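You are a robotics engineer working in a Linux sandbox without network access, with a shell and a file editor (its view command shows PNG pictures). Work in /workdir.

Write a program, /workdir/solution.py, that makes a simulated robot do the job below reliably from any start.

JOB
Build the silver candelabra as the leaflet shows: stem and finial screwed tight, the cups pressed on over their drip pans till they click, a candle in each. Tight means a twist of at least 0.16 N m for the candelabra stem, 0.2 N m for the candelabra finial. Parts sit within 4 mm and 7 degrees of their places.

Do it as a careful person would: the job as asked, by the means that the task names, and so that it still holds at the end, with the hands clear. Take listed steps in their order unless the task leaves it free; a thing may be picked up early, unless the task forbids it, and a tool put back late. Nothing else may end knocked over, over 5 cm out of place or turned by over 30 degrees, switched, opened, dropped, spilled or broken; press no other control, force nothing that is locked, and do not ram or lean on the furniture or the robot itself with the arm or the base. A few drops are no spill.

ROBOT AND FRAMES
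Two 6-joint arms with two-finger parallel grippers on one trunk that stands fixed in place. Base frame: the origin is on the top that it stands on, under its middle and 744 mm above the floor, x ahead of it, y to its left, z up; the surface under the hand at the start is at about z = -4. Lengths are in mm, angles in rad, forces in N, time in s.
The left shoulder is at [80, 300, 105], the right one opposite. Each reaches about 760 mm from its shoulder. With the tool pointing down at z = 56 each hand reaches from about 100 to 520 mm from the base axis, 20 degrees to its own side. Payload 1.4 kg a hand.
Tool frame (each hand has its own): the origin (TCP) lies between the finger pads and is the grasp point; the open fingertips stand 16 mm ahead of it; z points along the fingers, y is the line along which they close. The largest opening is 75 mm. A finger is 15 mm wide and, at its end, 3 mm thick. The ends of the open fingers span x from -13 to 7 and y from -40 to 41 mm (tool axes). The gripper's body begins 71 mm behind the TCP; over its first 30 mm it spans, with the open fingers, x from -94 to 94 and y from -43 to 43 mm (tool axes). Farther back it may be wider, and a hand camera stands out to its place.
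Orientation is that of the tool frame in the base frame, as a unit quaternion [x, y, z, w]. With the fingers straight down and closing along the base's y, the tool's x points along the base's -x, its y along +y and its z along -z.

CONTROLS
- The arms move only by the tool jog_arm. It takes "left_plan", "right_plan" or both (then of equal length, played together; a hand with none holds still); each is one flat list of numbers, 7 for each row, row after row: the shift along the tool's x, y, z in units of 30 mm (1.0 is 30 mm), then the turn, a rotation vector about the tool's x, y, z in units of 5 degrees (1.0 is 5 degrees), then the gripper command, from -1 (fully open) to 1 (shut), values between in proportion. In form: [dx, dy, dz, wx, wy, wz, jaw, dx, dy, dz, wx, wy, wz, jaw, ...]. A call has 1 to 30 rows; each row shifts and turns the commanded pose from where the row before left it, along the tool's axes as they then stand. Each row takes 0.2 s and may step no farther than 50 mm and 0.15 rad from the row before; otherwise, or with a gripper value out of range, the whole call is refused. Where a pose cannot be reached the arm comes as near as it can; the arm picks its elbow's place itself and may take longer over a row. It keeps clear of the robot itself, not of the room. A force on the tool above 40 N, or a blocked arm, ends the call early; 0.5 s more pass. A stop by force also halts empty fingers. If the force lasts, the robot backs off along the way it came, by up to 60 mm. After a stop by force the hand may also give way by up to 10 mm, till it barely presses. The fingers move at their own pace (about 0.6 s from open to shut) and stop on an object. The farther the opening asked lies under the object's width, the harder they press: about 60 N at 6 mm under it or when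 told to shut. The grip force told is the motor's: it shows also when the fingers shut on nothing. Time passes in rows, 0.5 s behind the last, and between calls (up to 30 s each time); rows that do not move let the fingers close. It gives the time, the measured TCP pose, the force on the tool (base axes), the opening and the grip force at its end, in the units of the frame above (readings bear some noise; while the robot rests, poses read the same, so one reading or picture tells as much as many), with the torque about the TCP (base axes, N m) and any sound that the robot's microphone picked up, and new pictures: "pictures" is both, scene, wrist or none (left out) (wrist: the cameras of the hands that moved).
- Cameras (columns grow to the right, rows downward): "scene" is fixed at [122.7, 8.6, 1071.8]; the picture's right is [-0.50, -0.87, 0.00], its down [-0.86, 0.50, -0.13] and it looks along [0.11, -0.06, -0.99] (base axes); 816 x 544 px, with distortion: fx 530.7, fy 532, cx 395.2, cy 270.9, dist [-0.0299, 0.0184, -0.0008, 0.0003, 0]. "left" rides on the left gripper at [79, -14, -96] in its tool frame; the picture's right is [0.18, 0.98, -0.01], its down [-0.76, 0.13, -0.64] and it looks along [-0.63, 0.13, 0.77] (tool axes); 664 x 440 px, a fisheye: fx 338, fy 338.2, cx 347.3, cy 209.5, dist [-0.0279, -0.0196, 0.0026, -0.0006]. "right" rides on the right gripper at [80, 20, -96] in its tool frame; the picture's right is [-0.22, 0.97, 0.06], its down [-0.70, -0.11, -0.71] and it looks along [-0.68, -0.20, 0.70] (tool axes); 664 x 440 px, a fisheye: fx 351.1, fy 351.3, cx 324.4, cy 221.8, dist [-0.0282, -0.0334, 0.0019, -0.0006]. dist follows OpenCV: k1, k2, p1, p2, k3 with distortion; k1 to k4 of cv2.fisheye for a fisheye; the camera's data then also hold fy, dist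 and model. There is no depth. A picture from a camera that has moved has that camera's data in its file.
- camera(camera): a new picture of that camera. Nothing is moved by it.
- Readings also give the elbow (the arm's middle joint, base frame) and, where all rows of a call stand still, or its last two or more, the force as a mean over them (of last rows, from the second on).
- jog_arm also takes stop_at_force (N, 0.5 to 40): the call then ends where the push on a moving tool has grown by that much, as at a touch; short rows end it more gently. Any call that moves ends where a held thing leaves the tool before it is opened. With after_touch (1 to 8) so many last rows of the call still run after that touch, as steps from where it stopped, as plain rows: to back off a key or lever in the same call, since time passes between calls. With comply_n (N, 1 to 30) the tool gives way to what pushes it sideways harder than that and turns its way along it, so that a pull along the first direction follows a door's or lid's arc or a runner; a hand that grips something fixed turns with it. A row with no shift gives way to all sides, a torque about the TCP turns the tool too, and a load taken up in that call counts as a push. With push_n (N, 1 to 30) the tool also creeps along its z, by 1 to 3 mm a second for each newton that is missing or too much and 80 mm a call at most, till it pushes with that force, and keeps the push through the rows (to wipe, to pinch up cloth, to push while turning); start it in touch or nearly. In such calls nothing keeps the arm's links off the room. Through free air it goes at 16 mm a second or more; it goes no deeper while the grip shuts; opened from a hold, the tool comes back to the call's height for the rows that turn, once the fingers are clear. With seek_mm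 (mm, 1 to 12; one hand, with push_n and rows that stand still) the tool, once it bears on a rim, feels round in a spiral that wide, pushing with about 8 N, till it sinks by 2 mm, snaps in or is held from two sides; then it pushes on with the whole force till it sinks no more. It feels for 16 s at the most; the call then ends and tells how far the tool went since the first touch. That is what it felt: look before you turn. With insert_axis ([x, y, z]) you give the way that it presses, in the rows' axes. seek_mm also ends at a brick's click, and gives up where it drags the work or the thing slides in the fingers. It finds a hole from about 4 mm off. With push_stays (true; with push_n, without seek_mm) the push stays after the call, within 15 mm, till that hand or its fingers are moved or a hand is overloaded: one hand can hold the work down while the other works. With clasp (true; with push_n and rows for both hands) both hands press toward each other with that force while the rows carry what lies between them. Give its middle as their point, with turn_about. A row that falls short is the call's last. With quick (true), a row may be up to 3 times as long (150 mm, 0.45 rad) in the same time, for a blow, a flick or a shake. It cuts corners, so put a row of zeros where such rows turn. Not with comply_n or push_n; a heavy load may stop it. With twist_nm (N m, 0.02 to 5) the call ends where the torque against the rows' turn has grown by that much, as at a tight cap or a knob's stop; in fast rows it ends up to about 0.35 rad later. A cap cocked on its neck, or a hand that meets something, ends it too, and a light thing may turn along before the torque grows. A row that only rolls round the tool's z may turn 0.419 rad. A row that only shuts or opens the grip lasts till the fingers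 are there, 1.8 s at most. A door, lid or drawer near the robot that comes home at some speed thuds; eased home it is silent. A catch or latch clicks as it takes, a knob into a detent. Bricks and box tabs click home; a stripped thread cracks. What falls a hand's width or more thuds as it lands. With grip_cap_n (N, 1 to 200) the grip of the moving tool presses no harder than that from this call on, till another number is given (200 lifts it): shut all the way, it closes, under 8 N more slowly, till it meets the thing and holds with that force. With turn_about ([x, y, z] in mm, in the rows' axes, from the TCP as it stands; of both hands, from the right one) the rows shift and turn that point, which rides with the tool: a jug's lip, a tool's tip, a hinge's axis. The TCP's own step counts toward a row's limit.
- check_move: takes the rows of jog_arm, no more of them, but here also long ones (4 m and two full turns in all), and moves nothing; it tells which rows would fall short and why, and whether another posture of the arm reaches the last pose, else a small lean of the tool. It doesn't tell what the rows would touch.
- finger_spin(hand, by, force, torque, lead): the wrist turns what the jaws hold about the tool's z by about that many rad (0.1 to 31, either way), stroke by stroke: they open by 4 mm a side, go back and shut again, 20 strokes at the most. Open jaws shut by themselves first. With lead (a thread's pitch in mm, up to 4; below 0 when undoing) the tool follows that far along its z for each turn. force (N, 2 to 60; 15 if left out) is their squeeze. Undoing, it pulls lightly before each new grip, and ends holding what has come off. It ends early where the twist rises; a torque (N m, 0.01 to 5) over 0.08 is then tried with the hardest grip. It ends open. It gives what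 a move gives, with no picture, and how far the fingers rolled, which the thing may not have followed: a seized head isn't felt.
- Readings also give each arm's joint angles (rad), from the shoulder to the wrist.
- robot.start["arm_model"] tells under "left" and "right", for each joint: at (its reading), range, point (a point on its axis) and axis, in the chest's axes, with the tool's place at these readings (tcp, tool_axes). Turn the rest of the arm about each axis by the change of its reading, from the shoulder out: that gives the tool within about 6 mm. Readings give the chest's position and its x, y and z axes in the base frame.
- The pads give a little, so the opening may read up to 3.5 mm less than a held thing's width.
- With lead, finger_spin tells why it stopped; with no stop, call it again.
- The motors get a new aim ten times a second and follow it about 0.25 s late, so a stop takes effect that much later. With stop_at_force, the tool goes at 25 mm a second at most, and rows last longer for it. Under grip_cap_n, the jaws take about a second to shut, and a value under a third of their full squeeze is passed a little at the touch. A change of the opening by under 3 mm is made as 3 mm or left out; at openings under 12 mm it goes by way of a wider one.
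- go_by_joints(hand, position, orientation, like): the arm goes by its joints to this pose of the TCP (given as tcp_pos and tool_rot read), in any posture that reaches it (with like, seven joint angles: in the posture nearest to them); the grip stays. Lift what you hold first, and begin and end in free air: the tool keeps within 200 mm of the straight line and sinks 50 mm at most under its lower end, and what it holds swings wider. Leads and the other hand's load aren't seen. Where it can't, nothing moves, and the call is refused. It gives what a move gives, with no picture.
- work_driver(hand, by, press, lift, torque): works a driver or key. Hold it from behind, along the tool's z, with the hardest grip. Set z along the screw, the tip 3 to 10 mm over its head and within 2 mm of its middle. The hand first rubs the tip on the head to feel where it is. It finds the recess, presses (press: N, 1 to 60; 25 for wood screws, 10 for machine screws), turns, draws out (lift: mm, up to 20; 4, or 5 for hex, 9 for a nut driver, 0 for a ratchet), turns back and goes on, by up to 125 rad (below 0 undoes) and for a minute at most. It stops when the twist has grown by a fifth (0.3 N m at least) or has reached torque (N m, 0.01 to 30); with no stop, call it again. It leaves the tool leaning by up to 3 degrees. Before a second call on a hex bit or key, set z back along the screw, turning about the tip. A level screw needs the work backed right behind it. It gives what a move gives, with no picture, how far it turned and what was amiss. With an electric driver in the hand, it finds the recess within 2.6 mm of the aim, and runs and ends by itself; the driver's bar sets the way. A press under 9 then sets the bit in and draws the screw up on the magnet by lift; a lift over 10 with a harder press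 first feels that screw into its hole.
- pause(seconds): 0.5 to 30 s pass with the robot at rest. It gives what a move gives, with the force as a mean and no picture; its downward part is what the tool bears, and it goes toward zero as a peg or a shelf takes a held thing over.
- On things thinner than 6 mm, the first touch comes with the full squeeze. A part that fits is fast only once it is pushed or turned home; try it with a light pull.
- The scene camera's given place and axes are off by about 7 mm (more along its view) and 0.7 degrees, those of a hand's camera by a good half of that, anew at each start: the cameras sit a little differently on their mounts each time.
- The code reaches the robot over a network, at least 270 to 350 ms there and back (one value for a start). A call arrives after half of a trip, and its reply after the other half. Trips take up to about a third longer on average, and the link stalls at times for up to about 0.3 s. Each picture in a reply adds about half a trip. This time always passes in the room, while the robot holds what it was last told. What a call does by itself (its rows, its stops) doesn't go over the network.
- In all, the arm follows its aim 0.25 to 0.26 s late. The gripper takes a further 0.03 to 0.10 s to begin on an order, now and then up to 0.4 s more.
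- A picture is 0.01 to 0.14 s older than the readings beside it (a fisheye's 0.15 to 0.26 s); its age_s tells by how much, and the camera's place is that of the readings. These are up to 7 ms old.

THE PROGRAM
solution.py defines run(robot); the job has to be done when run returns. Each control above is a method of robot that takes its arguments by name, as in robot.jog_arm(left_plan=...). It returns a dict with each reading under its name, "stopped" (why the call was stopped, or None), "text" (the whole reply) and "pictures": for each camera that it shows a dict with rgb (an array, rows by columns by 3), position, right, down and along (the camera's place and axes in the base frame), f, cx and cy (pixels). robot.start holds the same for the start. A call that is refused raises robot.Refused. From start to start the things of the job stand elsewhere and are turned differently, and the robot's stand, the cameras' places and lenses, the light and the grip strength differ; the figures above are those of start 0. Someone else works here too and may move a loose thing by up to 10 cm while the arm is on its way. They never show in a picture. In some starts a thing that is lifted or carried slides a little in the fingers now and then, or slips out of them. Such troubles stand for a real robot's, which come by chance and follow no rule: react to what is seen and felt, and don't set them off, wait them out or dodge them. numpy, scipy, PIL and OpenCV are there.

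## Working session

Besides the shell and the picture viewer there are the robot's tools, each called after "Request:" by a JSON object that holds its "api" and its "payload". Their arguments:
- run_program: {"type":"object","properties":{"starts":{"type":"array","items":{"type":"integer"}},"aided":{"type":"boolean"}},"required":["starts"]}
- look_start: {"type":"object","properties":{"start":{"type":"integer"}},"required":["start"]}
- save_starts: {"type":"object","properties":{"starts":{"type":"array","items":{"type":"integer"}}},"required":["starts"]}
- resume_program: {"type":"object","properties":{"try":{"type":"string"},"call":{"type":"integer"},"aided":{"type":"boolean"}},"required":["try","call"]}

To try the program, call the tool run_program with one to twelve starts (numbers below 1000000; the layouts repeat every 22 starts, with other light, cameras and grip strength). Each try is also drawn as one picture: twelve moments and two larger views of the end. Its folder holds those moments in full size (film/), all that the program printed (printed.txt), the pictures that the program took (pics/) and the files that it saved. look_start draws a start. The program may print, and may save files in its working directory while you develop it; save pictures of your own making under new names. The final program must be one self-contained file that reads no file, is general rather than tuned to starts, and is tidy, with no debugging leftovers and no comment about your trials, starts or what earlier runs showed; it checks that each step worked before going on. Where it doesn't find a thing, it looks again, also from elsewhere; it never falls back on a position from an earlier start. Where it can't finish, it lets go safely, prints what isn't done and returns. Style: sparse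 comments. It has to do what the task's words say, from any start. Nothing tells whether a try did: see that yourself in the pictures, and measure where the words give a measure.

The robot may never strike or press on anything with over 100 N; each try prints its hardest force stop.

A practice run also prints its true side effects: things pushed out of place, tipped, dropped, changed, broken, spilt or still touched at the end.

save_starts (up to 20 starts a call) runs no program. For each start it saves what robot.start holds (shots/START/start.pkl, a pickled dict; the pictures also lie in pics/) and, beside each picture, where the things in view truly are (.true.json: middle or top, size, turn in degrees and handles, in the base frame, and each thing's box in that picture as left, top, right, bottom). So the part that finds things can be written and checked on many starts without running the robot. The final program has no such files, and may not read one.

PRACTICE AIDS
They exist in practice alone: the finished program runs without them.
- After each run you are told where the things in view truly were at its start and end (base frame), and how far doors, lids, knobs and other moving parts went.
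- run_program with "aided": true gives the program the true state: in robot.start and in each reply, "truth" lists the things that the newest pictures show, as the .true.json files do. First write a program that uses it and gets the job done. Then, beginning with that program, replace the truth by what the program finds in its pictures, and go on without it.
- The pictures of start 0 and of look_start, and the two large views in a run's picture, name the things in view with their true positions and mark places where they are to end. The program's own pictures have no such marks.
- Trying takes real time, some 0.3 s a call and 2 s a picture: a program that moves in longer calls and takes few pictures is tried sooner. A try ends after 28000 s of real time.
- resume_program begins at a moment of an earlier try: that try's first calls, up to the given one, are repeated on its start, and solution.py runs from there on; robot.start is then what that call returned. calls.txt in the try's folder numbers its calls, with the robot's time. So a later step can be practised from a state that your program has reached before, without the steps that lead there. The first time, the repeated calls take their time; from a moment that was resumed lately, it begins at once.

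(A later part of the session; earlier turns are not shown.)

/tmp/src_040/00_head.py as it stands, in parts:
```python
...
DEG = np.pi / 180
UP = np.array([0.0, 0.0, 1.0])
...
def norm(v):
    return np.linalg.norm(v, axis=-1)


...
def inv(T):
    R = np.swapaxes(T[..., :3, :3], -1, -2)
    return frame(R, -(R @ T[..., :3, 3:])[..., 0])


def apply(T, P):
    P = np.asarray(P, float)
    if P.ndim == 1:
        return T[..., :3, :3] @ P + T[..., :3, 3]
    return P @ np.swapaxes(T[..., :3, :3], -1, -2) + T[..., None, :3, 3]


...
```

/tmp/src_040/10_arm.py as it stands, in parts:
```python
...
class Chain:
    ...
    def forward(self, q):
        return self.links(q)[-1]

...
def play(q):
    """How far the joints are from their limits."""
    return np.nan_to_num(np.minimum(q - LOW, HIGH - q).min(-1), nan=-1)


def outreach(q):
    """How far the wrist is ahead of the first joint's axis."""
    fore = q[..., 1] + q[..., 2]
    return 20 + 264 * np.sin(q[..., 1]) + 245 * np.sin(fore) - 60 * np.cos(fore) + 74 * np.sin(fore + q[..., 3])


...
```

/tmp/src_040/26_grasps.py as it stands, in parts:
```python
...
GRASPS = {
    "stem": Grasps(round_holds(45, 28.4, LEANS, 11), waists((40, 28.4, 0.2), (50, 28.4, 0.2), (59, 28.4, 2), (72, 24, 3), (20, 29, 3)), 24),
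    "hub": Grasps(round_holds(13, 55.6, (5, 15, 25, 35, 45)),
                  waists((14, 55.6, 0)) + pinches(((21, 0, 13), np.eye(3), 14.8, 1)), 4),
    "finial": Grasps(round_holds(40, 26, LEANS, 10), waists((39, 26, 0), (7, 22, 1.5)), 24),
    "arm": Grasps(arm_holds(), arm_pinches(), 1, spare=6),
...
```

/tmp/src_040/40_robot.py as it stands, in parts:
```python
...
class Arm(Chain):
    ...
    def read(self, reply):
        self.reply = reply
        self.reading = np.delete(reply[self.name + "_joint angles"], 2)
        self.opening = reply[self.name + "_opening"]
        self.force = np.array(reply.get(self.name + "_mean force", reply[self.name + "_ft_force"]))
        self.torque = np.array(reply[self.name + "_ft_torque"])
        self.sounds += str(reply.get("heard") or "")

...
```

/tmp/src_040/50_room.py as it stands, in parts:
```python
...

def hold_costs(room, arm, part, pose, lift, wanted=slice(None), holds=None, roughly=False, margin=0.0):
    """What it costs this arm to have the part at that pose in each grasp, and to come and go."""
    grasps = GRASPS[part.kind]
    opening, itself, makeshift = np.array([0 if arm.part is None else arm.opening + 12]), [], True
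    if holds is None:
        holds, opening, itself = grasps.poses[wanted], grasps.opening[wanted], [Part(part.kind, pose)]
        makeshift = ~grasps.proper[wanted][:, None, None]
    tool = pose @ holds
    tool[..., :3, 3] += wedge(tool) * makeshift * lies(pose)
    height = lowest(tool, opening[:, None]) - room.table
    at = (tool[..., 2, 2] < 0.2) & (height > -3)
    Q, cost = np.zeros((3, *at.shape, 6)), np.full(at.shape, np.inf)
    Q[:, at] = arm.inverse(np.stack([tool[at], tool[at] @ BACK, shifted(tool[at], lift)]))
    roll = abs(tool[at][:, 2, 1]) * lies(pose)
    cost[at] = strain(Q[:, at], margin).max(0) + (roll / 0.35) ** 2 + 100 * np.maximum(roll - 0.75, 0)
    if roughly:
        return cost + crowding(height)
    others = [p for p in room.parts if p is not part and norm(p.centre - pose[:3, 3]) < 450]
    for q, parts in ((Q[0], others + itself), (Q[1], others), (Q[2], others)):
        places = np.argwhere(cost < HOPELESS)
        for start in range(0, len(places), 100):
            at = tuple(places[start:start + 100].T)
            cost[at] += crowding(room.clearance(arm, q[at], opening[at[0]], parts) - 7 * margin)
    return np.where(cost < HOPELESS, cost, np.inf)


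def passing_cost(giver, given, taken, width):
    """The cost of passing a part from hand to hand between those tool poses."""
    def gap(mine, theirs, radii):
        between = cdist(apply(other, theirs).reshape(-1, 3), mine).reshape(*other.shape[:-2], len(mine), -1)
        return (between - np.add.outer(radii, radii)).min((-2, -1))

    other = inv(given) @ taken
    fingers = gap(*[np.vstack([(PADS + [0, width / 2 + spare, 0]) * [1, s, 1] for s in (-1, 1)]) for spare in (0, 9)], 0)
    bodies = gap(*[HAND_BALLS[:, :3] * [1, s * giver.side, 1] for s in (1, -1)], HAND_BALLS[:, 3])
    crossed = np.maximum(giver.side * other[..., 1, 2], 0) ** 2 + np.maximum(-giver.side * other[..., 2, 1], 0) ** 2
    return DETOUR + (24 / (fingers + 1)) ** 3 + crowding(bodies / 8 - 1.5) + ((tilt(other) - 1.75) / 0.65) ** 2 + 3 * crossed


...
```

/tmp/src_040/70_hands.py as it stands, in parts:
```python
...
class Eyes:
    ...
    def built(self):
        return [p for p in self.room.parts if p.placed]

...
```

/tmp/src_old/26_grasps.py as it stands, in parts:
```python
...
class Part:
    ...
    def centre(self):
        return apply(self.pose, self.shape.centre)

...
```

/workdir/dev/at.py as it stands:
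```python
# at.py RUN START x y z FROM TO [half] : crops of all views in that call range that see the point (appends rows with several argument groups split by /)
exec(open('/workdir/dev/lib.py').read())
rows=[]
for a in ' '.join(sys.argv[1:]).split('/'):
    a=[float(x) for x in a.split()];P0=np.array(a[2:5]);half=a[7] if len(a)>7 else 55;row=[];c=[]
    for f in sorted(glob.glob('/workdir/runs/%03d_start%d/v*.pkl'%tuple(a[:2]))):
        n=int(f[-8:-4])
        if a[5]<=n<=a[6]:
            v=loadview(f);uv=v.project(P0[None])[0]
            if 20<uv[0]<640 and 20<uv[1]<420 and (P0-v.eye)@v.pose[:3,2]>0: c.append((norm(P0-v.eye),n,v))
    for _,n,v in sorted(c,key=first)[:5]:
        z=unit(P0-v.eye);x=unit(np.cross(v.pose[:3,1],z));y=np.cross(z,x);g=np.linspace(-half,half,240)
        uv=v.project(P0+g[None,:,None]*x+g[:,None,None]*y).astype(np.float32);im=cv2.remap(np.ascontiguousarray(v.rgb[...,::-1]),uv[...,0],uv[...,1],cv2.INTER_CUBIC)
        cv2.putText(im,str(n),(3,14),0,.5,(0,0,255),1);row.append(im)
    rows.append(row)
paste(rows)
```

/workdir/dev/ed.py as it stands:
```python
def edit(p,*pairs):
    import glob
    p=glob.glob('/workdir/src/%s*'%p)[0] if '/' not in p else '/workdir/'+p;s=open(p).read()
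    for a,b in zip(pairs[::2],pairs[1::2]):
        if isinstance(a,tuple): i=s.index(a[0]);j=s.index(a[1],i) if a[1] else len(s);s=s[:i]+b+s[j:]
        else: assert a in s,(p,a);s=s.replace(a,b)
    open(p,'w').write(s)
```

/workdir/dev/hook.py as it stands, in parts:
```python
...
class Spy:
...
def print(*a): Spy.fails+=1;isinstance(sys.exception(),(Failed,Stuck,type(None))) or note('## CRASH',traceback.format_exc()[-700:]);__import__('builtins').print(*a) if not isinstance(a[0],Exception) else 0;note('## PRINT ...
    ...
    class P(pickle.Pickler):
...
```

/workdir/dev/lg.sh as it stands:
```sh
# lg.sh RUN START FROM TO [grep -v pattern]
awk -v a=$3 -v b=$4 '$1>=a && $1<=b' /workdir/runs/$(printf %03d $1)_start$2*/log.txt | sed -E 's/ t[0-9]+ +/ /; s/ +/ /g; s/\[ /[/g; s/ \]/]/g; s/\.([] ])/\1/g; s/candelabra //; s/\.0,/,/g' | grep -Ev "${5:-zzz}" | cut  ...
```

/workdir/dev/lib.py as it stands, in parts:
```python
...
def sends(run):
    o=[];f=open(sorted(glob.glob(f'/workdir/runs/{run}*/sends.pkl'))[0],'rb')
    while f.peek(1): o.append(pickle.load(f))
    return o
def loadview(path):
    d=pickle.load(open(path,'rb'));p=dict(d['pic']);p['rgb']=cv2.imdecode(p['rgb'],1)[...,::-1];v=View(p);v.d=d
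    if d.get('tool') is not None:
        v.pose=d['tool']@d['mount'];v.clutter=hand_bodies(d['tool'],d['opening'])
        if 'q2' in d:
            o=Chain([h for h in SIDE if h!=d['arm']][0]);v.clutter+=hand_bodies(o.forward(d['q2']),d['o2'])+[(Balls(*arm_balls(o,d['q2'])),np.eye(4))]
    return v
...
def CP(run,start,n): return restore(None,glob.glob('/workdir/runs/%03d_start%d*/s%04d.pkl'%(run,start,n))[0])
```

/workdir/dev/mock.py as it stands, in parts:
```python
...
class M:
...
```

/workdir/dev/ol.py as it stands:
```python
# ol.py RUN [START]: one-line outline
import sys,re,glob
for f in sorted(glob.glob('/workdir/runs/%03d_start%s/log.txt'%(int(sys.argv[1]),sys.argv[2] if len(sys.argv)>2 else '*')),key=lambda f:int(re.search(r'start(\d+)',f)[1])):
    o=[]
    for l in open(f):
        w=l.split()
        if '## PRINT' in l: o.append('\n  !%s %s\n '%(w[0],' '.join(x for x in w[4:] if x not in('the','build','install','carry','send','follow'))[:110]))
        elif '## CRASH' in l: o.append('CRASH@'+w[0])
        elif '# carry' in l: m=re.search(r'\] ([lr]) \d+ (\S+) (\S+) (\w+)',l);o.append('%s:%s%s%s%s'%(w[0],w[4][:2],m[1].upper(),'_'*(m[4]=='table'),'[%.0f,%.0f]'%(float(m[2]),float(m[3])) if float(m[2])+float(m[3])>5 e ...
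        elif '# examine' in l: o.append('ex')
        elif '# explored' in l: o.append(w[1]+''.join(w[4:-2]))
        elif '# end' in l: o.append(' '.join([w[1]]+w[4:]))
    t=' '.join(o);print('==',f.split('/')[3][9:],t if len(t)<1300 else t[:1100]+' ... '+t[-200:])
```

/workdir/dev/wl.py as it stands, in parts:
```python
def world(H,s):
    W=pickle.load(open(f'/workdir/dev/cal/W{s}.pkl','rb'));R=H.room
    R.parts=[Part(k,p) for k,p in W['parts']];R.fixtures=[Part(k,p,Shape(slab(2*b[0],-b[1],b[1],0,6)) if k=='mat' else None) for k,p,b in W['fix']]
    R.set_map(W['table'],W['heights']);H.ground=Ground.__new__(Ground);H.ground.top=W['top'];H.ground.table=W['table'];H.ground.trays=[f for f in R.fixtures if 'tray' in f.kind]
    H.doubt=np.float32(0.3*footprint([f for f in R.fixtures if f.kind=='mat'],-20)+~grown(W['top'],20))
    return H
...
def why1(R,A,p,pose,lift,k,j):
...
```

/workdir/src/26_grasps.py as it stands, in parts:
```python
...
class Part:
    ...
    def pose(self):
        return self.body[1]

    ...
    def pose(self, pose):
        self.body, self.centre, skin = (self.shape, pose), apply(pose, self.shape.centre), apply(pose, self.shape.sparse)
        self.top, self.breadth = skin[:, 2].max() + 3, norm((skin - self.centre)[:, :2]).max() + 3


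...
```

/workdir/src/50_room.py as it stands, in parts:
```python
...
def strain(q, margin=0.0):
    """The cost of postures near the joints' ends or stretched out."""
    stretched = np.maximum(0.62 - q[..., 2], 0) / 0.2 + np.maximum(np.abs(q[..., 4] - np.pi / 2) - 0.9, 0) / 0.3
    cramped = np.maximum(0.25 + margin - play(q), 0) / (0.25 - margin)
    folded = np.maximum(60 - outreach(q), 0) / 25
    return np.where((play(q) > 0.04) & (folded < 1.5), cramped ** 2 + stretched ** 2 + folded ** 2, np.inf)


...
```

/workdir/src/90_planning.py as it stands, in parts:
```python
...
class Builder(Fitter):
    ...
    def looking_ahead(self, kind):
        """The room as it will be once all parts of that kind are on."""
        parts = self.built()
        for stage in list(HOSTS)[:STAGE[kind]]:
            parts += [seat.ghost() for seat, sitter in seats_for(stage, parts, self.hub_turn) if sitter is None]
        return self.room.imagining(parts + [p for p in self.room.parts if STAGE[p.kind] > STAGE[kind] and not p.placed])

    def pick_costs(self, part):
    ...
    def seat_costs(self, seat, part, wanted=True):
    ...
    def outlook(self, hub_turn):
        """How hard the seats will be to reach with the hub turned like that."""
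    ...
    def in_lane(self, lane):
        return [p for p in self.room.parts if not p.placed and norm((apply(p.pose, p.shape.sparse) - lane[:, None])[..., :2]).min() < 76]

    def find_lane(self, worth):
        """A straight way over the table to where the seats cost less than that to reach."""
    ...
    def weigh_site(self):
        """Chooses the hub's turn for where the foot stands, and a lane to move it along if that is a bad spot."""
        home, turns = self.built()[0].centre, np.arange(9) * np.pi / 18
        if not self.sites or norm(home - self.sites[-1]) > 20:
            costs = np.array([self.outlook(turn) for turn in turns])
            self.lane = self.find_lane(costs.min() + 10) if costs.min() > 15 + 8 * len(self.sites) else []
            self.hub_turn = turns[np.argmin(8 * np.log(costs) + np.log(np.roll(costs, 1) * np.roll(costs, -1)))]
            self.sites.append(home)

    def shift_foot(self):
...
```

```bash
cd /workdir; export OMP_NUM_THREADS=1; cat > /tmp/t.py <<'E'
exec(open('/workdir/dev/mock.py').read().split("if __name__")[0])
_s=strain
K=0
def strain(q,margin=0.0):
    stretched = np.maximum(0.62 + K*margin - q[..., 2], 0) / 0.2 + np.maximum(np.abs(q[..., 4] - np.pi / 2) - 0.9, 0) / 0.3
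    cramped = np.maximum(0.25 + margin - play(q), 0) / (0.25 - margin)
    folded = np.maximum(60 - outreach(q), 0) / 25
    return np.where((play(q) > 0.04) & (folded < 1.5), cramped ** 2 + stretched ** 2 + folded ** 2, np.inf)
for s in map(int,sys.argv[1:]):
    rb=M();B=world(Builder(rb),s);o=[]
    for K in (0,3.5):
        c=np.array([B.outlook(t) for t in np.arange(9)*np.pi/18]);o.append('%.1f@%d'%(c.min(),c.argmin()))
    print(s,o,flush=True)
E
(python3 /tmp/t.py 0 1 2 4 6 8 11 12 > /tmp/o1 &  python3 /tmp/t.py 13 14 15 16 17 18 19 21 > /tmp/o2; wait); cat /tmp/o1 /tmp/o2
```

```text
0 ['7.5@8', '8.1@8']
1 ['10.9@6', '13.3@1']
2 ['9.4@8', '9.4@8']
4 ['8.7@0', '8.8@0']
6 ['6.5@6', '6.5@6']
8 ['8.9@8', '8.9@8']
11 ['8.4@8', '8.4@8']
12 ['8.2@7', '8.2@7']
13 ['6.7@6', '6.7@6']
14 ['8.2@1', '8.2@1']
15 ['7.6@7', '7.6@7']
16 ['7.6@5', '8.5@5']
17 ['13.8@4', '13.8@4']
18 ['14.6@5', '15.7@5']
19 ['8.7@7', '8.7@7']
21 ['7.8@7', '7.8@7']
```

```bash
cd /workdir; export OMP_NUM_THREADS=1; python3 - <<'E'
exec(open('/workdir/dev/ed.py').read())
edit('50','np.maximum(0.62 - q[..., 2], 0)','np.maximum(0.62 + 3.5 * margin - q[..., 2], 0)')
E
cat > /tmp/t.py <<'E'
exec(open('/workdir/dev/mock.py').read().split("if __name__")[0])
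for s in map(int,sys.argv[1:]):
    rb=M();B=world(Builder(rb),s);o=[]
    T=np.arange(9)*np.pi/18;c=np.array([B.outlook(t) for t in T]);print(s,c);B.hub_turn=T[c.argmin()]
    for kind in ('hub','arm','pan','cup','candle'):
        with B.looking_ahead(kind): print('  ',kind,[(p.centre[:2].round().tolist(),B.seat_costs(p.seat,p).min(1).round(1).tolist()) for p in B.built() if p.kind==kind])
    l=B.find_lane(c.min()+10);print(l[-1] if len(l) else None, len(l) and [p.kind for p in B.in_lane(l)])
E
(python3 /tmp/t.py 17 > /tmp/o1 &  python3 /tmp/t.py 18 > /tmp/o2; wait); cat /tmp/o1 /tmp/o2; python3 dev/top.py 1 15 20 17 18 13
```

```text
17 [24.41 35.16 54.83 21.07 13.8  30.93 50.22 49.11 49.32]
   hub [([318.0, -297.0], [inf, 0.2])]
   arm [([366.0, -260.0], [1.9, 8.3]), ([281.0, -249.0], [1.9, 0.2]), ([270.0, -334.0], [21.4, 0.9]), ([355.0, -345.0], [inf, 2.0])]
   pan [([394.0, -239.0], [inf, 0.2]), ([260.0, -221.0], [inf, 0.3]), ([242.0, -355.0], [inf, 0.4]), ([376.0, -373.0], [inf, 0.2])]
   cup [([394.0, -239.0], [1.0, 0.2]), ([260.0, -221.0], [0.5, 0.3]), ([242.0, -355.0], [81.1, 0.7]), ([376.0, -373.0], [inf, 0.2])]
   candle [([394.0, -239.0], [1.2, 0.3]), ([260.0, -221.0], [0.7, 0.5]), ([243.0, -355.0], [58.1, 1.6]), ([376.0, -373.0], [inf, 0.3])]
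[ 421.8  -236.73   22.32] []
18 [55.3  67.51 90.3  42.12 17.06 15.71 53.81 52.   51.25]
   hub [([271.0, -205.0], [0.7, 0.2])]
   arm [([310.0, -158.0], [0.7, 8.3]), ([225.0, -166.0], [0.2, 0.2]), ([232.0, -251.0], [27.2, 3.0]), ([318.0, -244.0], [16.8, 1.9])]
   pan [([332.0, -132.0], [0.3, 0.2]), ([198.0, -144.0], [0.2, 0.3]), ([210.0, -278.0], [inf, 2.6]), ([344.0, -266.0], [inf, 0.2])]
   cup [([332.0, -132.0], [0.5, 0.3]), ([198.0, -144.0], [0.3, 0.4]), ([210.0, -278.0], [1.9, 3.7]), ([344.0, -266.0], [2.0, 0.3])]
   candle [([333.0, -132.0], [0.6, 0.3]), ([198.0, -144.0], [0.5, 0.6]), ([210.0, -278.0], [1.9, inf]), ([345.0, -266.0], [7.8, 0.5])]
[ 338.16 -223.09   24.64] []
```

View /tmp/m.png

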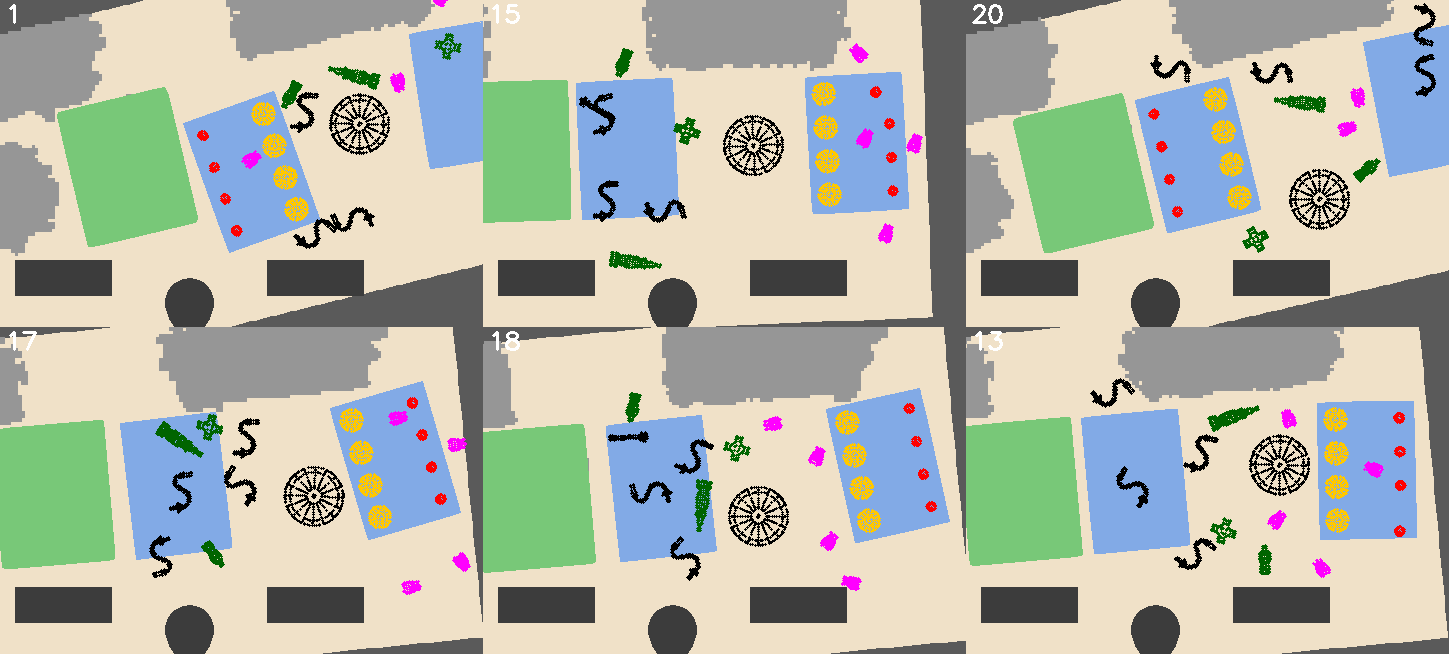

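```bash
cd /workdir; export OMP_NUM_THREADS=1; cat > /tmp/t.py <<'E'
exec(open('/workdir/dev/mock.py').read().split("if __name__")[0])
for s in map(int,sys.argv[1:]):
    rb=M();B=world(Builder(rb),s);o=[]
    T=np.arange(9)*np.pi/18;c=np.array([B.outlook(t) for t in T]);print(s,c.round(1),flush=True)
E
(python3 /tmp/t.py 3 7 10 2 > /tmp/o1 &  python3 /tmp/t.py 19 16 12 1 > /tmp/o2; wait); cat /tmp/o1 /tmp/o2; python3 dev/hard.py 20 1
```

```text
3 [38.1 24.8 14.8 13.  18.5 13.3 16.6 55.8 19.9]
7 [21.2 19.8 25.2 21.6 13.7 10.8 10.5 10.7 10.7]
10 [79.2 86.9 28.4 25.8 23.2 29.  37.8 54.4 87.4]
2 [ 9.6 12.5 14.1 23.3 15.8 11.3  9.7 10.8  9.4]
19 [12.1 13.2 24.2 20.8 14.8  9.6  8.9  8.7 13.2]
16 [13.8 19.4 15.1 19.5  9.6  8.5 12.6 13.8 19.1]
12 [12.5 13.7 23.4 19.5 12.5  9.7  8.4  8.2  9.8]
1 [15.7 13.3 14.2 53.2 15.9 13.3 13.3 15.3 20.8]
20 arm [ 663. -640.   11.] tilt 102 r 692 10.9 alone 10.9
     r 472 tilt51 roll36 ['arm tray -0.3 s0.0', 'foot 9.0 s0.0', 'arm tray 5.1 s0.1'] [-0.61  1.2   0.62  0.43  1.41  0.72]
1 arm [ 164. -297.    4.] tilt 79 r 104 5.3 alone 2.4
1 arm [ 675. -751.    6.] tilt 108 r 763 27.0 alone 26.5
     r 3511 tilt63 roll62 ['arm tray 0.2 s0.0', 'map 0.4 s0.0', 'map 1.7 s0.1'] [-0.56  1.34  0.59  0.17  1.99  1.75]
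1 cup [ 727. -593.    8.] tilt 77 r 728 24.7 alone 22.2
     r 56 tilt55 roll55 ['itself 0.3 s0.5', 'arm tray 5.3 s0.0', 'map 2.0 s1.1'] [-0.52  1.34  0.48  0.37  1.43  1.41]
```

```bash
cd /workdir; python3 dev/ol.py 040 174 | cut -c1-400; ls runs/040_start174 | grep -v '^[fvsa][0-9]' | grep -v npz; ls runs/040_start174/film | head -20
```

```text
== 174 t221{} 103:stR ex 326:huR_ 345:huR 380:fiR 513:arR 
  !522 arm is gone pick check_hold
  ex 541:arR_ 559:arR 593:arL[3,10] ex 
  !660 arm is gone examine
  781:arR[1,11] 
  !790 arm sits badly in fingers insert check_hold
  815:arR[2,10] 
  !846 arm sits badly in fingers insert check_hold
  870:arL ex 931:arR[10,6] 
  !942 arm is gone pick take_hold
  ex 960:arR[12,9] 
  !971 arm is gone pick take_hold
  ex 996:arR[20,11] 
  !1007 arm is gone pick take_hold
  t2347 real 2969 busy 2285 cpu 360 mem 376
calls.txt
film
film.png
log.txt
pics
printed.txt
sends.pkl
solution.py
00_0s.png
01_56s.png
02_119s.png
03_194s.png
04_341s.png
05_539s.png
06_826s.png
07_1026s.png
08_1267s.png
09_1561s.png
10_1920s.png
11_2347s.png
```

```bash
cd /workdir; export OMP_NUM_THREADS=1; python3 - <<'E'
exec(open('/workdir/dev/ed.py').read())
edit('90',('            costs = np.array([self.outlook(turn)','            self.sites.append'),'''            costs = np.array([self.outlook(turn) for turn in turns])
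            costs = costs ** 0.8 * (np.roll(costs, 1) * np.roll(costs, -1)) ** 0.1
            self.lane = self.find_lane(costs.min() + 9) if costs.min() > 14.5 + 9 * len(self.sites) else []
            self.hub_turn = turns[costs.argmin()]
''')
E
sh dev/lg.sh 40 174 925 945 | cut -c1-170; ls runs/040_start174/f09[23456]*; ls runs/040_start174/s09*
```

```text
931 peek [665.9 -640.1 8.6] [925, 928, 931]
931 # carry arm [665 -639 11] r 1628 10.0 6.5 seat [344 -347 137] lean 72
934 take_hold r arm 0.30 [0.7 1.5 3.4] [-2.2 -2.9 1.6]
942 ## PRINT the arm is gone build install carry pick take_hold
942 # recover
runs/040_start174/f0934_take_hold_arm.jpg
runs/040_start174/f0963_take_hold_arm.jpg
runs/040_start174/s0918.pkl
runs/040_start174/s0931.pkl
runs/040_start174/s0951.pkl
runs/040_start174/s0960.pkl
runs/040_start174/s0986.pkl
runs/040_start174/s0996.pkl
```

```bash
cd /workdir; export OMP_NUM_THREADS=1; python3 dev/at.py 40 174 665 -639 11 920 1010 90
```

```text
(no output)
```

View /tmp/m.png

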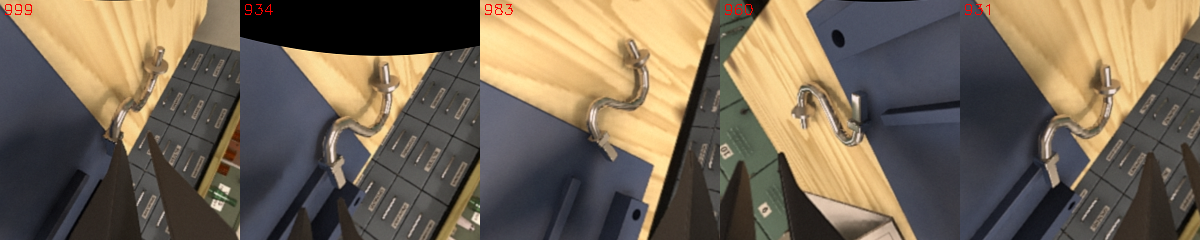

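```bash
cd /workdir; export OMP_NUM_THREADS=1; cat > /tmp/t.py <<'E'
exec(open('/workdir/dev/lib.py').read());exec(open('/workdir/dev/wl.py').read())
B,_=CP(40,174,931);R=B.room;p=[p for p in R.parts if p.kind=='arm' and not p.placed][0];G=GRASPS['arm'];A=B.arms[1]
for n,x in (('plug end',(0,0,-19.8)),('collar',(0,0,3)),('top',(14,0,22.3)),('mid',(34,0,5)),('low',(55,0,-9)),('spike',(75,0,30))): P=apply(p.pose,x);print(n,P,'h %.1f'%(P[2]-R.table),'r %.0f'%norm((P-A.base)[:2]))
c=B.pick_costs(p)[1,:,0]
for k in list(np.argsort(c)[:14])+[1964]:
    T=p.pose@G.poses[k,0];print('%.1f'%c[k],G.proper[k],apply(G.poses[k,0],12*UP).round(),'g %.1f'%B.grudges['arm'][1,k],end='');why1(R,A,p,p.pose,14*UP,k,0)
E
python3 /tmp/t.py; grep -h "carry arm \[6[5-9]" runs/*/log.txt | cut -c1-120;  grep -l "carry arm \[6[5-9]" runs/*/log.txt
```

```text
plug end [ 619.21 -654.92   21.51] h 26.0 r 662
collar [ 625.42 -633.39   17.3 ] h 21.8 r 656
top [ 643.9  -619.35   11.81] h 16.3 r 666
mid [ 658.07 -641.67   12.26] h 16.8 r 689
low [ 674.09 -661.17   11.97] h 16.5 r 712
spike [ 703.6  -630.32    2.03] h 6.6 r 723
9.3 False [ -1.  -1. -11.] g 0.0     r 1330 tilt43 roll-41 ['arm tray 0.1 s0.0', 'arm tray 7.4 s0.0', 'arm tray 4.5 s0.0'] [-0.49  0.96  1.12  0.33  1.58 -1.86]
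10.0 False [ -1.  -1. -11.] g 0.0     r 1628 tilt50 roll41 ['itself 0.0 s0.0', 'foot 9.0 s0.0', 'map 6.4 s0.0'] [-0.54  0.94  1.13  0.24  1.84  1.23]
11.4 False [ -1.  -1. -11.] g 0.0     r 1630 tilt43 roll41 ['arm tray -0.1 s0.0', 'arm 8.8 s0.0', 'arm 4.4 s0.0'] [-0.64  1.08  0.81  0.52  1.47  1.17]
11.6 False [ -1.  -1. -11.] g 0.0     r 1629 tilt46 roll41 ['itself -0.2 s0.0', 'foot 9.0 s0.0', 'arm 6.8 s0.0'] [-0.59  0.99  1.01  0.36  1.65  1.21]
11.9 False [ -1.  -1. -11.] g 0.0     r 1332 tilt50 roll-41 ['itself -0.2 s0.0', 'arm 2.7 s0.0', 'arm tray 1.9 s0.0'] [-0.39  1.01  1.14  0.19  1.95 -1.8 ]
12.6 False [ -1.  -1. -11.] g 0.0     r 1329 tilt41 roll-41 ['arm tray -0.2 s0.1', 'foot 9.0 s0.2', 'arm tray 5.9 s0.1'] [-0.54  0.98  1.04  0.45  1.39 -1.9 ]
13.0 False [ -1.  -1. -11.] g 0.0     r 1331 tilt46 roll-41 ['itself -0.3 s0.0', 'arm 5.3 s0.0', 'arm tray 3.4 s0.0'] [-0.44  0.97  1.15  0.25  1.76 -1.82]
14.0 False [ -1.  -1. -11.] g 0.0     r 1627 tilt55 roll41 ['itself -0.4 s0.0', 'arm 6.1 s0.0', 'map 3.3 s0.0'] [-0.49  0.93  1.19  0.14  2.02  1.25]
14.4 False [33. -0.  5.] g 0.0     r 2765 tilt58 roll37 ['itself -0.4 s0.0', 'arm tray 6.6 s0.0', 'arm tray 4.1 s0.0'] [-0.54  1.03  1.08  0.03  1.68  0.83]
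14.6 False [33. -1.  5.] g 0.0     r 2766 tilt52 roll37 ['itself -0.5 s0.0', 'arm 7.8 s0.0', 'arm 3.2 s0.0'] [-0.57  1.13  0.82  0.3   1.53  0.82]
15.7 False [ -1.  -1. -11.] g 0.0     r 1328 tilt41 roll-41 ['arm tray -0.5 s0.4', 'arm 8.5 s0.5', 'arm 5.5 s0.4'] [-0.59  1.04  0.89  0.61  1.22 -1.96]
19.2 False [13. -1. 22.] g 0.0     r 2124 tilt49 roll13 ['arm tray -1.1 s0.0', 'cup 5.4 s0.0', 'arm tray 3.4 s0.0'] [-0.56  1.11  0.79  0.42  1.39  0.12]
19.4 False [13. -1. 22.] g 0.0     r 2044 tilt49 roll-12 ['itself -1.1 s0.0', 'cup 3.3 s0.0', 'arm tray 2.1 s0.0'] [-0.45  1.09  0.82  0.4   1.72 -0.16]
24.4 False [13. -0. 22.] g 0.0     r 2204 tilt57 roll38 ['itself -1.4 s0.0', 'arm tray 6.7 s0.0', 'arm 3.3 s0.0'] [-0.65  1.14  0.84  0.3   1.07  0.43]
24.6 False [13. -1. 23.] g 0.0     r 1964 tilt57 roll-37 ['arm tray -1.3 s0.0', 'cup 1.9 s0.0', 'map 1.4 s0.0'] [-0.36  1.1   0.9   0.24  2.03 -0.48]
716 t1734 # carry arm [683. 326.  40.] l 781 0.2 0.0 table [524.  31.  21.] lean 131
runs/037_start115/log.txt
```

```bash
cd /workdir; export OMP_NUM_THREADS=1; cat > /tmp/t.py <<'E'
exec(open('/workdir/dev/mock.py').read().split("if __name__")[0])
import inspect
s=open('/workdir/src/50_room.py').read();s=s[s.index('def hold_costs'):s.index('def passing_cost')].replace('(roll / 0.35) ** 2 + 100 * np.maximum(roll - 0.75, 0)','0*roll');exec(s)
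wedge=lambda T:0*T[...,:3,1]
def show(B,p):
    R=B.room;G=GRASPS[p.kind];A=B.arms[1]
    if p.kind=='arm':
      for n,x in (('plug end',(0,0,-19.8)),('collar',(0,0,3)),('top',(14,0,22.3)),('mid',(34,0,5)),('low',(55,0,-9)),('spike',(75,0,30))): P=apply(p.pose,x);print(n,P,'h %.1f'%(P[2]-R.table),'r %.0f'%norm((P-A.base)[:2]))
    C=B.pick_costs(p)[1];c=C.min(1)
    for k in list(np.argsort(c)[:10]):
        j=C[k].argmin();print('%.1f'%c[k],G.proper[k],apply(G.poses[k,j],12*UP).round(),end='');why1(R,A,p,p.pose,14*UP,k,j)
B,_=CP(40,174,931);show(B,[p for p in B.room.parts if p.kind=='arm' and not p.placed][0])
B=world(Builder(M()),1)
for p in B.room.parts:
    if p.centre[0]>660: show(B,p)
E
python3 /tmp/t.py
```

```text
plug end [ 619.21 -654.92   21.51] h 26.0 r 662
collar [ 625.42 -633.39   17.3 ] h 21.8 r 656
top [ 643.9  -619.35   11.81] h 16.3 r 666
mid [ 658.07 -641.67   12.26] h 16.8 r 689
low [ 674.09 -661.17   11.97] h 16.5 r 712
spike [ 703.6  -630.32    2.03] h 6.6 r 723
13.3 False [61. -1. -6.]     r 3874 tilt57 roll55 ['arm tray -0.5 s0.3', 'map 1.7 s0.4', 'arm tray 0.4 s0.3'] [-0.51  1.12  1.02  0.05  1.88  1.95]
18.7 False [33. -1.  5.]     r 2766 tilt52 roll37 ['arm tray -1.2 s0.0', 'arm 7.9 s0.0', 'arm 3.6 s0.0'] [-0.58  1.12  0.86  0.28  1.53  0.81]
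18.8 False [13. -1. 22.]     r 2124 tilt49 roll13 ['arm tray -1.1 s0.0', 'cup 5.4 s0.0', 'arm tray 3.4 s0.0'] [-0.56  1.11  0.79  0.42  1.39  0.12]
19.1 False [13. -1. 22.]     r 2044 tilt49 roll-12 ['itself -1.1 s0.0', 'cup 3.3 s0.0', 'arm tray 2.1 s0.0'] [-0.45  1.09  0.82  0.4   1.72 -0.16]
21.1 False [ -1.  -0. -11.]     r 1711 tilt71 roll69 ['arm tray -1.3 s0.0', 'arm tray 1.5 s0.0', 'arm tray 1.3 s0.0'] [-0.75  1.03  1.34 -0.38  1.04  1.2 ]
21.2 False [61. -0. -6.]     r 3565 tilt59 roll-55 ['itself -0.8 s0.0', 'map 1.4 s0.0', 'map -0.1 s0.0'] [-0.42  1.26  0.73  0.16  1.81 -1.16]
23.0 False [61. -0. -6.]     r 3564 tilt62 roll-55 ['arm tray -1.4 s0.0', 'arm tray 3.2 s0.0', 'arm tray 0.9 s0.0'] [-0.46  1.16  0.96 -0.04  1.63 -1.19]
24.5 False [ -1.  -0. -11.]     r 1710 tilt72 roll69 ['arm tray -1.7 s0.0', 'arm tray 2.4 s0.0', 'arm tray 1.7 s0.0'] [-0.71  0.97  1.49 -0.54  1.23  1.24]
25.4 False [ -1.  -1. -11.]     r 1627 tilt55 roll41 ['arm tray -1.8 s0.0', 'arm 5.8 s0.0', 'map 4.4 s0.0'] [-0.49  0.92  1.22  0.12  2.02  1.25]
26.2 False [ -1.  -1. -11.]     r 1331 tilt46 roll-41 ['arm tray -1.9 s0.0', 'arm 5.1 s0.0', 'arm tray 2.8 s0.0'] [-0.44  0.96  1.18  0.23  1.76 -1.83]
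plug end [ 626.64 -759.35   14.89] h 20.6 r 729
collar [ 641.97 -774.68    7.85] h 13.6 r 751
top [ 664.85 -777.76    1.88] h 7.6 r 771
mid [ 667.36 -751.98    7.23] h 13.0 r 757
low [ 672.79 -727.72   11.56] h 17.3 r 747
spike [ 713.16 -739.81   -0.5 ] h 5.2 r 787
24.7 False [62.  0. -8.]     r 3512 tilt63 roll62 ['arm tray -1.6 s0.0', 'hub 1.5 s0.0', 'arm tray 0.3 s0.0'] [-0.6   1.28  0.74  0.04  1.8   1.72]
30.7 False [62.  0. -8.]     r 3927 tilt63 roll-62 ['hub -1.3 s1.2', 'hub 1.3 s0.0', 'hub 0.6 s1.7'] [-0.51  1.44  0.4   0.2   1.73 -1.38]
33.4 False [62.  0. -8.]     r 3926 tilt65 roll-62 ['arm tray -1.7 s0.0', 'hub 1.5 s0.0', 'hub 0.5 s0.0'] [-0.55  1.31  0.68  0.02  1.53 -1.4 ]
34.5 False [62.  0. -8.]     r 3511 tilt63 roll62 ['arm tray -1.2 s0.0', 'map -1.0 s0.0', 'hub 0.4 s0.0'] [-0.56  1.32  0.63  0.14  1.99  1.76]
41.0 False [62.  0. -8.]     r 3513 tilt63 roll62 ['arm tray -1.8 s0.0', 'hub 1.4 s0.0', 'arm tray -1.1 s0.0'] [-0.65  1.3   0.73  0.01  1.6   1.7 ]
41.6 False [49.  0. -8.]     r 3371 tilt62 roll-62 ['arm tray -2.5 s0.0', 'hub 1.3 s0.0', 'arm tray 0.5 s0.0'] [-0.54  1.34  0.61  0.1   1.65 -1.51]
inf False [74.  0. 33.]     r 5112 tilt75 roll-69 ['self nan sinf', 'self nan sinf', 'self nan sinf'] [-0.79   nan   nan   nan  0.35 -2.1 ]
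inf False [74.  0. 33.]     r 5113 tilt73 roll-69 ['self nan sinf', 'self nan sinf', 'self nan sinf'] [-0.77   nan   nan   nan  0.52 -1.92]
inf False [74.  0. 32.]     r 5114 tilt72 roll-69 ['self nan sinf', 'self nan sinf', 'self nan sinf'] [-0.73   nan   nan   nan  0.69 -1.82]
inf False [74.  0. 32.]     r 5115 tilt70 roll-69 ['self nan sinf', 'self nan sinf', 'self nan sinf'] [-0.7    nan   nan   nan  0.88 -1.76]
37.0 False [-3.  2. 27.]     r 56 tilt55 roll55 ['table -2.3 s0.1', 'hub 1.8 s0.0', 'hub 0.6 s0.3'] [-0.52  1.31  0.56  0.33  1.42  1.41]
inf True [ 1.  0. 24.]     r 0 tilt77 roll77 ['self nan sinf', 'self nan sinf', 'self nan sinf'] [-0.67   nan   nan   nan  0.34  0.84]
inf True [ 2.  0. 24.]     r 2 tilt77 roll77 ['self nan sinf', 'self nan sinf', 'self nan sinf'] [-0.66   nan   nan   nan  0.49  1.08]
inf True [-3.  0. 25.]     r 1 tilt79 roll77 ['self nan sinf', 'self nan sinf', 'self nan sinf'] [-0.62   nan   nan   nan  0.45 -1.03]
inf True [ 2.  0. 25.]     r 4 tilt78 roll77 ['self nan sinf', 'self nan sinf', 'self nan sinf'] [-0.65   nan   nan   nan  0.66  1.2 ]
inf True [-4.  0. 26.]     r 5 tilt82 roll77 ['self nan sinf', 'self nan sinf', 'self nan sinf'] [-0.57   nan   nan   nan  0.72 -1.23]
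inf True [ 3.  0. 25.]     r 6 tilt80 roll77 ['self nan sinf', 'table -2.9 s0.0', 'self nan sinf'] [-0.62   nan   nan   nan  0.91  1.28]
inf True [-3.  0. 25.]     r 3 tilt81 roll77 ['self nan sinf', 'self nan sinf', 'self nan sinf'] [-0.6    nan   nan   nan  0.58 -1.15]
inf True [ 3.  0. 26.]     r 8 tilt80 roll77 ['table -8.7 s0.0', 'table -3.2 s0.0', 'hub -1.9 s0.0'] [-0.61  1.48  0.61 -0.32  0.99  1.3 ]
inf True [-3.  0. 26.]     r 9 tilt86 roll77 ['self nan sinf', 'self nan sinf', 'self nan sinf'] [-0.52   nan   nan   nan  0.95 -1.3 ]/workdir/src/50_room.py:89: RuntimeWarning: invalid value encountered in cast
  at = ((P - [*self.CORNER, self.table]) / self.CELL).astype(int)
```

```bash
cd /workdir; export OMP_NUM_THREADS=1; cat > /tmp/t.py <<'E'
exec(open('/workdir/dev/lib.py').read());exec(open('/workdir/dev/wl.py').read())
S=sends('040_start174')
for n0,k,nv in((931,1628,934),(960,None,963),(996,None,999)):
    B,_=CP(40,174,n0);p=[p for p in B.room.parts if p.kind=='arm' and not p.placed][0]
    v=loadview('/workdir/runs/040_start174/v%04d.pkl'%nv);print('est',p.centre,[(t['centre'],t['yaw'],t['tilt']) for t in v.d['truth'] if 'a arm' in t['name'] and t['centre'][0]>600])
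    for s in S:
        if nv<=s['n']<=nv+7 and s['h']=='right':
            T=B.arms[1].forward(s['q']);print(s['n'],'tip',apply(T,16*UP),'in part',apply(inv(p.pose)@T,16*UP),'o %.1f'%s['o'],'F',s['F'],'lag',(s['aim']-s['read'])/DEG)
print(S[0].keys())
E
python3 /tmp/t.py; sh dev/lg.sh 40 174 955 1010 'peek|search' | cut -c1-170
```

```text
est [ 665.18 -638.82   10.51] [([675.0, -641.0, 7.0], -15.0, 102)]
934 tip [ 599.42 -620.41   39.04] in part [-31.42 -18.14   4.17] o 17.3 F [ 2.72 -2.03 -0.75] lag [ 0.32 -1.61  0.44  0.96  0.66  0.6 ]
935 tip [ 620.91 -647.05   19.92] in part [ -0.53   0.16 -11.61] o 17.3 F [-4.2  3.9  0.3] lag [-0.27  1.5  -1.3   0.24 -0.48 -0.4 ]
936 tip [ 622.25 -648.33   22.08] in part [  0.82  -2.03 -12.85] o 17.3 F [-0.4   0.49 -0.12] lag [-0.09  0.26 -0.33 -0.87 -0.23  0.66]
937 tip [ 622.61 -646.39   21.03] in part [  0.72  -1.33 -10.73] o 17.3 F [ 1.04 -0.09  0.33] lag [-0.16 -0.04 -0.26 -0.41 -0.78 -0.46]
938 tip [ 623.32 -645.61   17.65] in part [ 1.62  1.72 -9.18] o 17.0 F [-6.62  3.44  5.23] lag [0.24 3.17 0.52 3.74 0.54 0.01]
939 tip [ 623.88 -643.67    9.83] in part [ 2.65  8.96 -5.75] o 0.0 F [-3.88  2.39  3.57] lag [ 0.12  2.37  0.63  3.74  0.54 -0.28]
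940 tip [ 623.58 -644.52   11.8 ] in part [ 2.34  7.22 -7.  ] o 0.0 F [-0.1 -0.2 -0.1] lag [ 0.07 -0.05 -0.1  -0.05  0.03  0.11]
941 tip [ 630.6  -644.79   19.1 ] in part [ 8.06 -1.15 -6.69] o 17.0 F [1.03 0.16 0.65] lag [-0.04 -0.05  0.08  1.56  0.43 -0.06]
est [ 683.8  -644.69   10.03] [([694.0, -645.0, 4.0], -14.0, 81)]
963 tip [ 615.52 -642.43   44.29] in part [-30.67 -27.7    1.88] o 17.0 F [-5.53  2.04 -0.45] lag [ 0.35  1.21 -1.    0.97  0.72  0.44]
964 tip [ 640.33 -655.     13.05] in part [  0.1   -2.02 -10.08] o 17.0 F [-6.5  2.8 -0.7] lag [-0.03  1.59 -1.15  0.99 -0.13 -0.65]
965 tip [ 642.04 -655.33   12.  ] in part [  1.96  -1.2  -10.17] o 17.0 F [0.81 0.23 0.83] lag [-0.4   0.26 -0.    1.34 -0.76 -0.54]
966 tip [ 642.   -654.33   11.53] in part [ 1.75 -0.52 -9.33] o 17.0 F [-2.12  1.61 -0.27] lag [-0.21  0.27 -0.44  2.11  1.04 -0.14]
967 tip [ 642.36 -655.03    9.8 ] in part [  2.48   0.98 -10.25] o 16.6 F [-5.37  3.2   4.39] lag [ 0.19  3.03  0.88  4.78 -0.1   1.4 ]
968 tip [ 637.23 -656.      4.37] in part [ -1.56   6.43 -13.53] o 0.0 F [-4.65  2.58  6.2 ] lag [ 0.19  2.57  1.28  3.58 -1.01  0.89]
969 tip [ 638.01 -655.23    5.67] in part [ -1.15   5.27 -12.35] o 0.0 F [-2.   1.5  1.6] lag [-0.09  0.1  -0.1   0.56  0.1  -0.18]
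970 tip [ 643.38 -658.08   11.91] in part [  3.89  -1.83 -12.46] o 16.8 F [0.37 0.09 1.95] lag [-0.09  0.1   0.07  2.17  0.1  -0.01]
est [ 692.24 -644.17    8.21] [([705.0, -646.0, 4.0], -10.0, 82)]
999 tip [ 652.85 -633.01   32.89] in part [ -3.06 -18.98  17.84] o 17.0 F [ 0.52 -0.31  0.75] lag [-0.24  1.32  0.87  0.65  0.45  0.52]
1000 tip [ 691.18 -653.27   18.33] in part [ 39.43 -11.51   2.64] o 17.0 F [-7.2  3.9  0.8] lag [ 0.28  2.2  -1.47  1.57  0.31 -0.27]
1001 tip [ 696.65 -654.8    19.99] in part [ 44.85 -13.86   2.42] o 16.8 F [ 2.09 -1.77  3.49] lag [ 0.11  0.25  1.64  1.81  0.41 -0.21]
1002 tip [ 696.34 -654.98   19.73] in part [ 44.6  -13.61   2.14] o 16.8 F [ 0.56 -0.46  2.62] lag [0.07 0.34 0.51 4.05 0.88 0.02]
1003 tip [ 688.28 -653.     13.89] in part [37.03 -6.88  1.63] o 16.6 F [-6.02  4.    4.74] lag [ 0.51  4.37  0.18  5.9   1.06 -0.55]
1004 tip [ 683.26 -654.04    6.59] in part [33.08  0.48 -1.5 ] o 0.0 F [-5.99  3.39  5.42] lag [ 0.74  4.2   0.18  4.47  0.78 -0.67]
1005 tip [ 684.69 -653.8    11.08] in part [33.95 -3.99 -0.26] o 0.0 F [ 3.3 -2.7  1.7] lag [0.   0.23 0.64 1.35 0.16 0.16]
1006 tip [ 688.19 -653.68   19.64] in part [ 36.42 -12.63   1.92] o 16.8 F [ 2.92 -1.08  2.46] lag [ 0.    0.57  0.64  2.33  0.68 -0.18]
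dict_keys(['n', 't', 'h', 'aim', 'read', 'q', 'F', 'M', 'o', 'jaw', 'g', 'rows', 'rest', 'held', 'by'])
960 # carry arm [684 -645 10] r 1332 12.1 9.2 seat [344 -347 137] lean 72
963 take_hold r arm 0.30 [-2.2 1.9 -0.1] [-1.2 -0.6 0.9]
971 ## PRINT the arm is gone build install carry pick take_hold
971 # recover
986 # examine arm [692.7 -646 7.7] 1.24
996 # carry arm [692 -644 8] r 2764 20.0 10.9 seat [344 -347 137] lean 70
999 take_hold r arm 0.31 [1.4 -2 0.1] [-2.5 -0.9 -0.3]
1007 ## PRINT the arm is gone build install carry pick take_hold
1007 # recover
```

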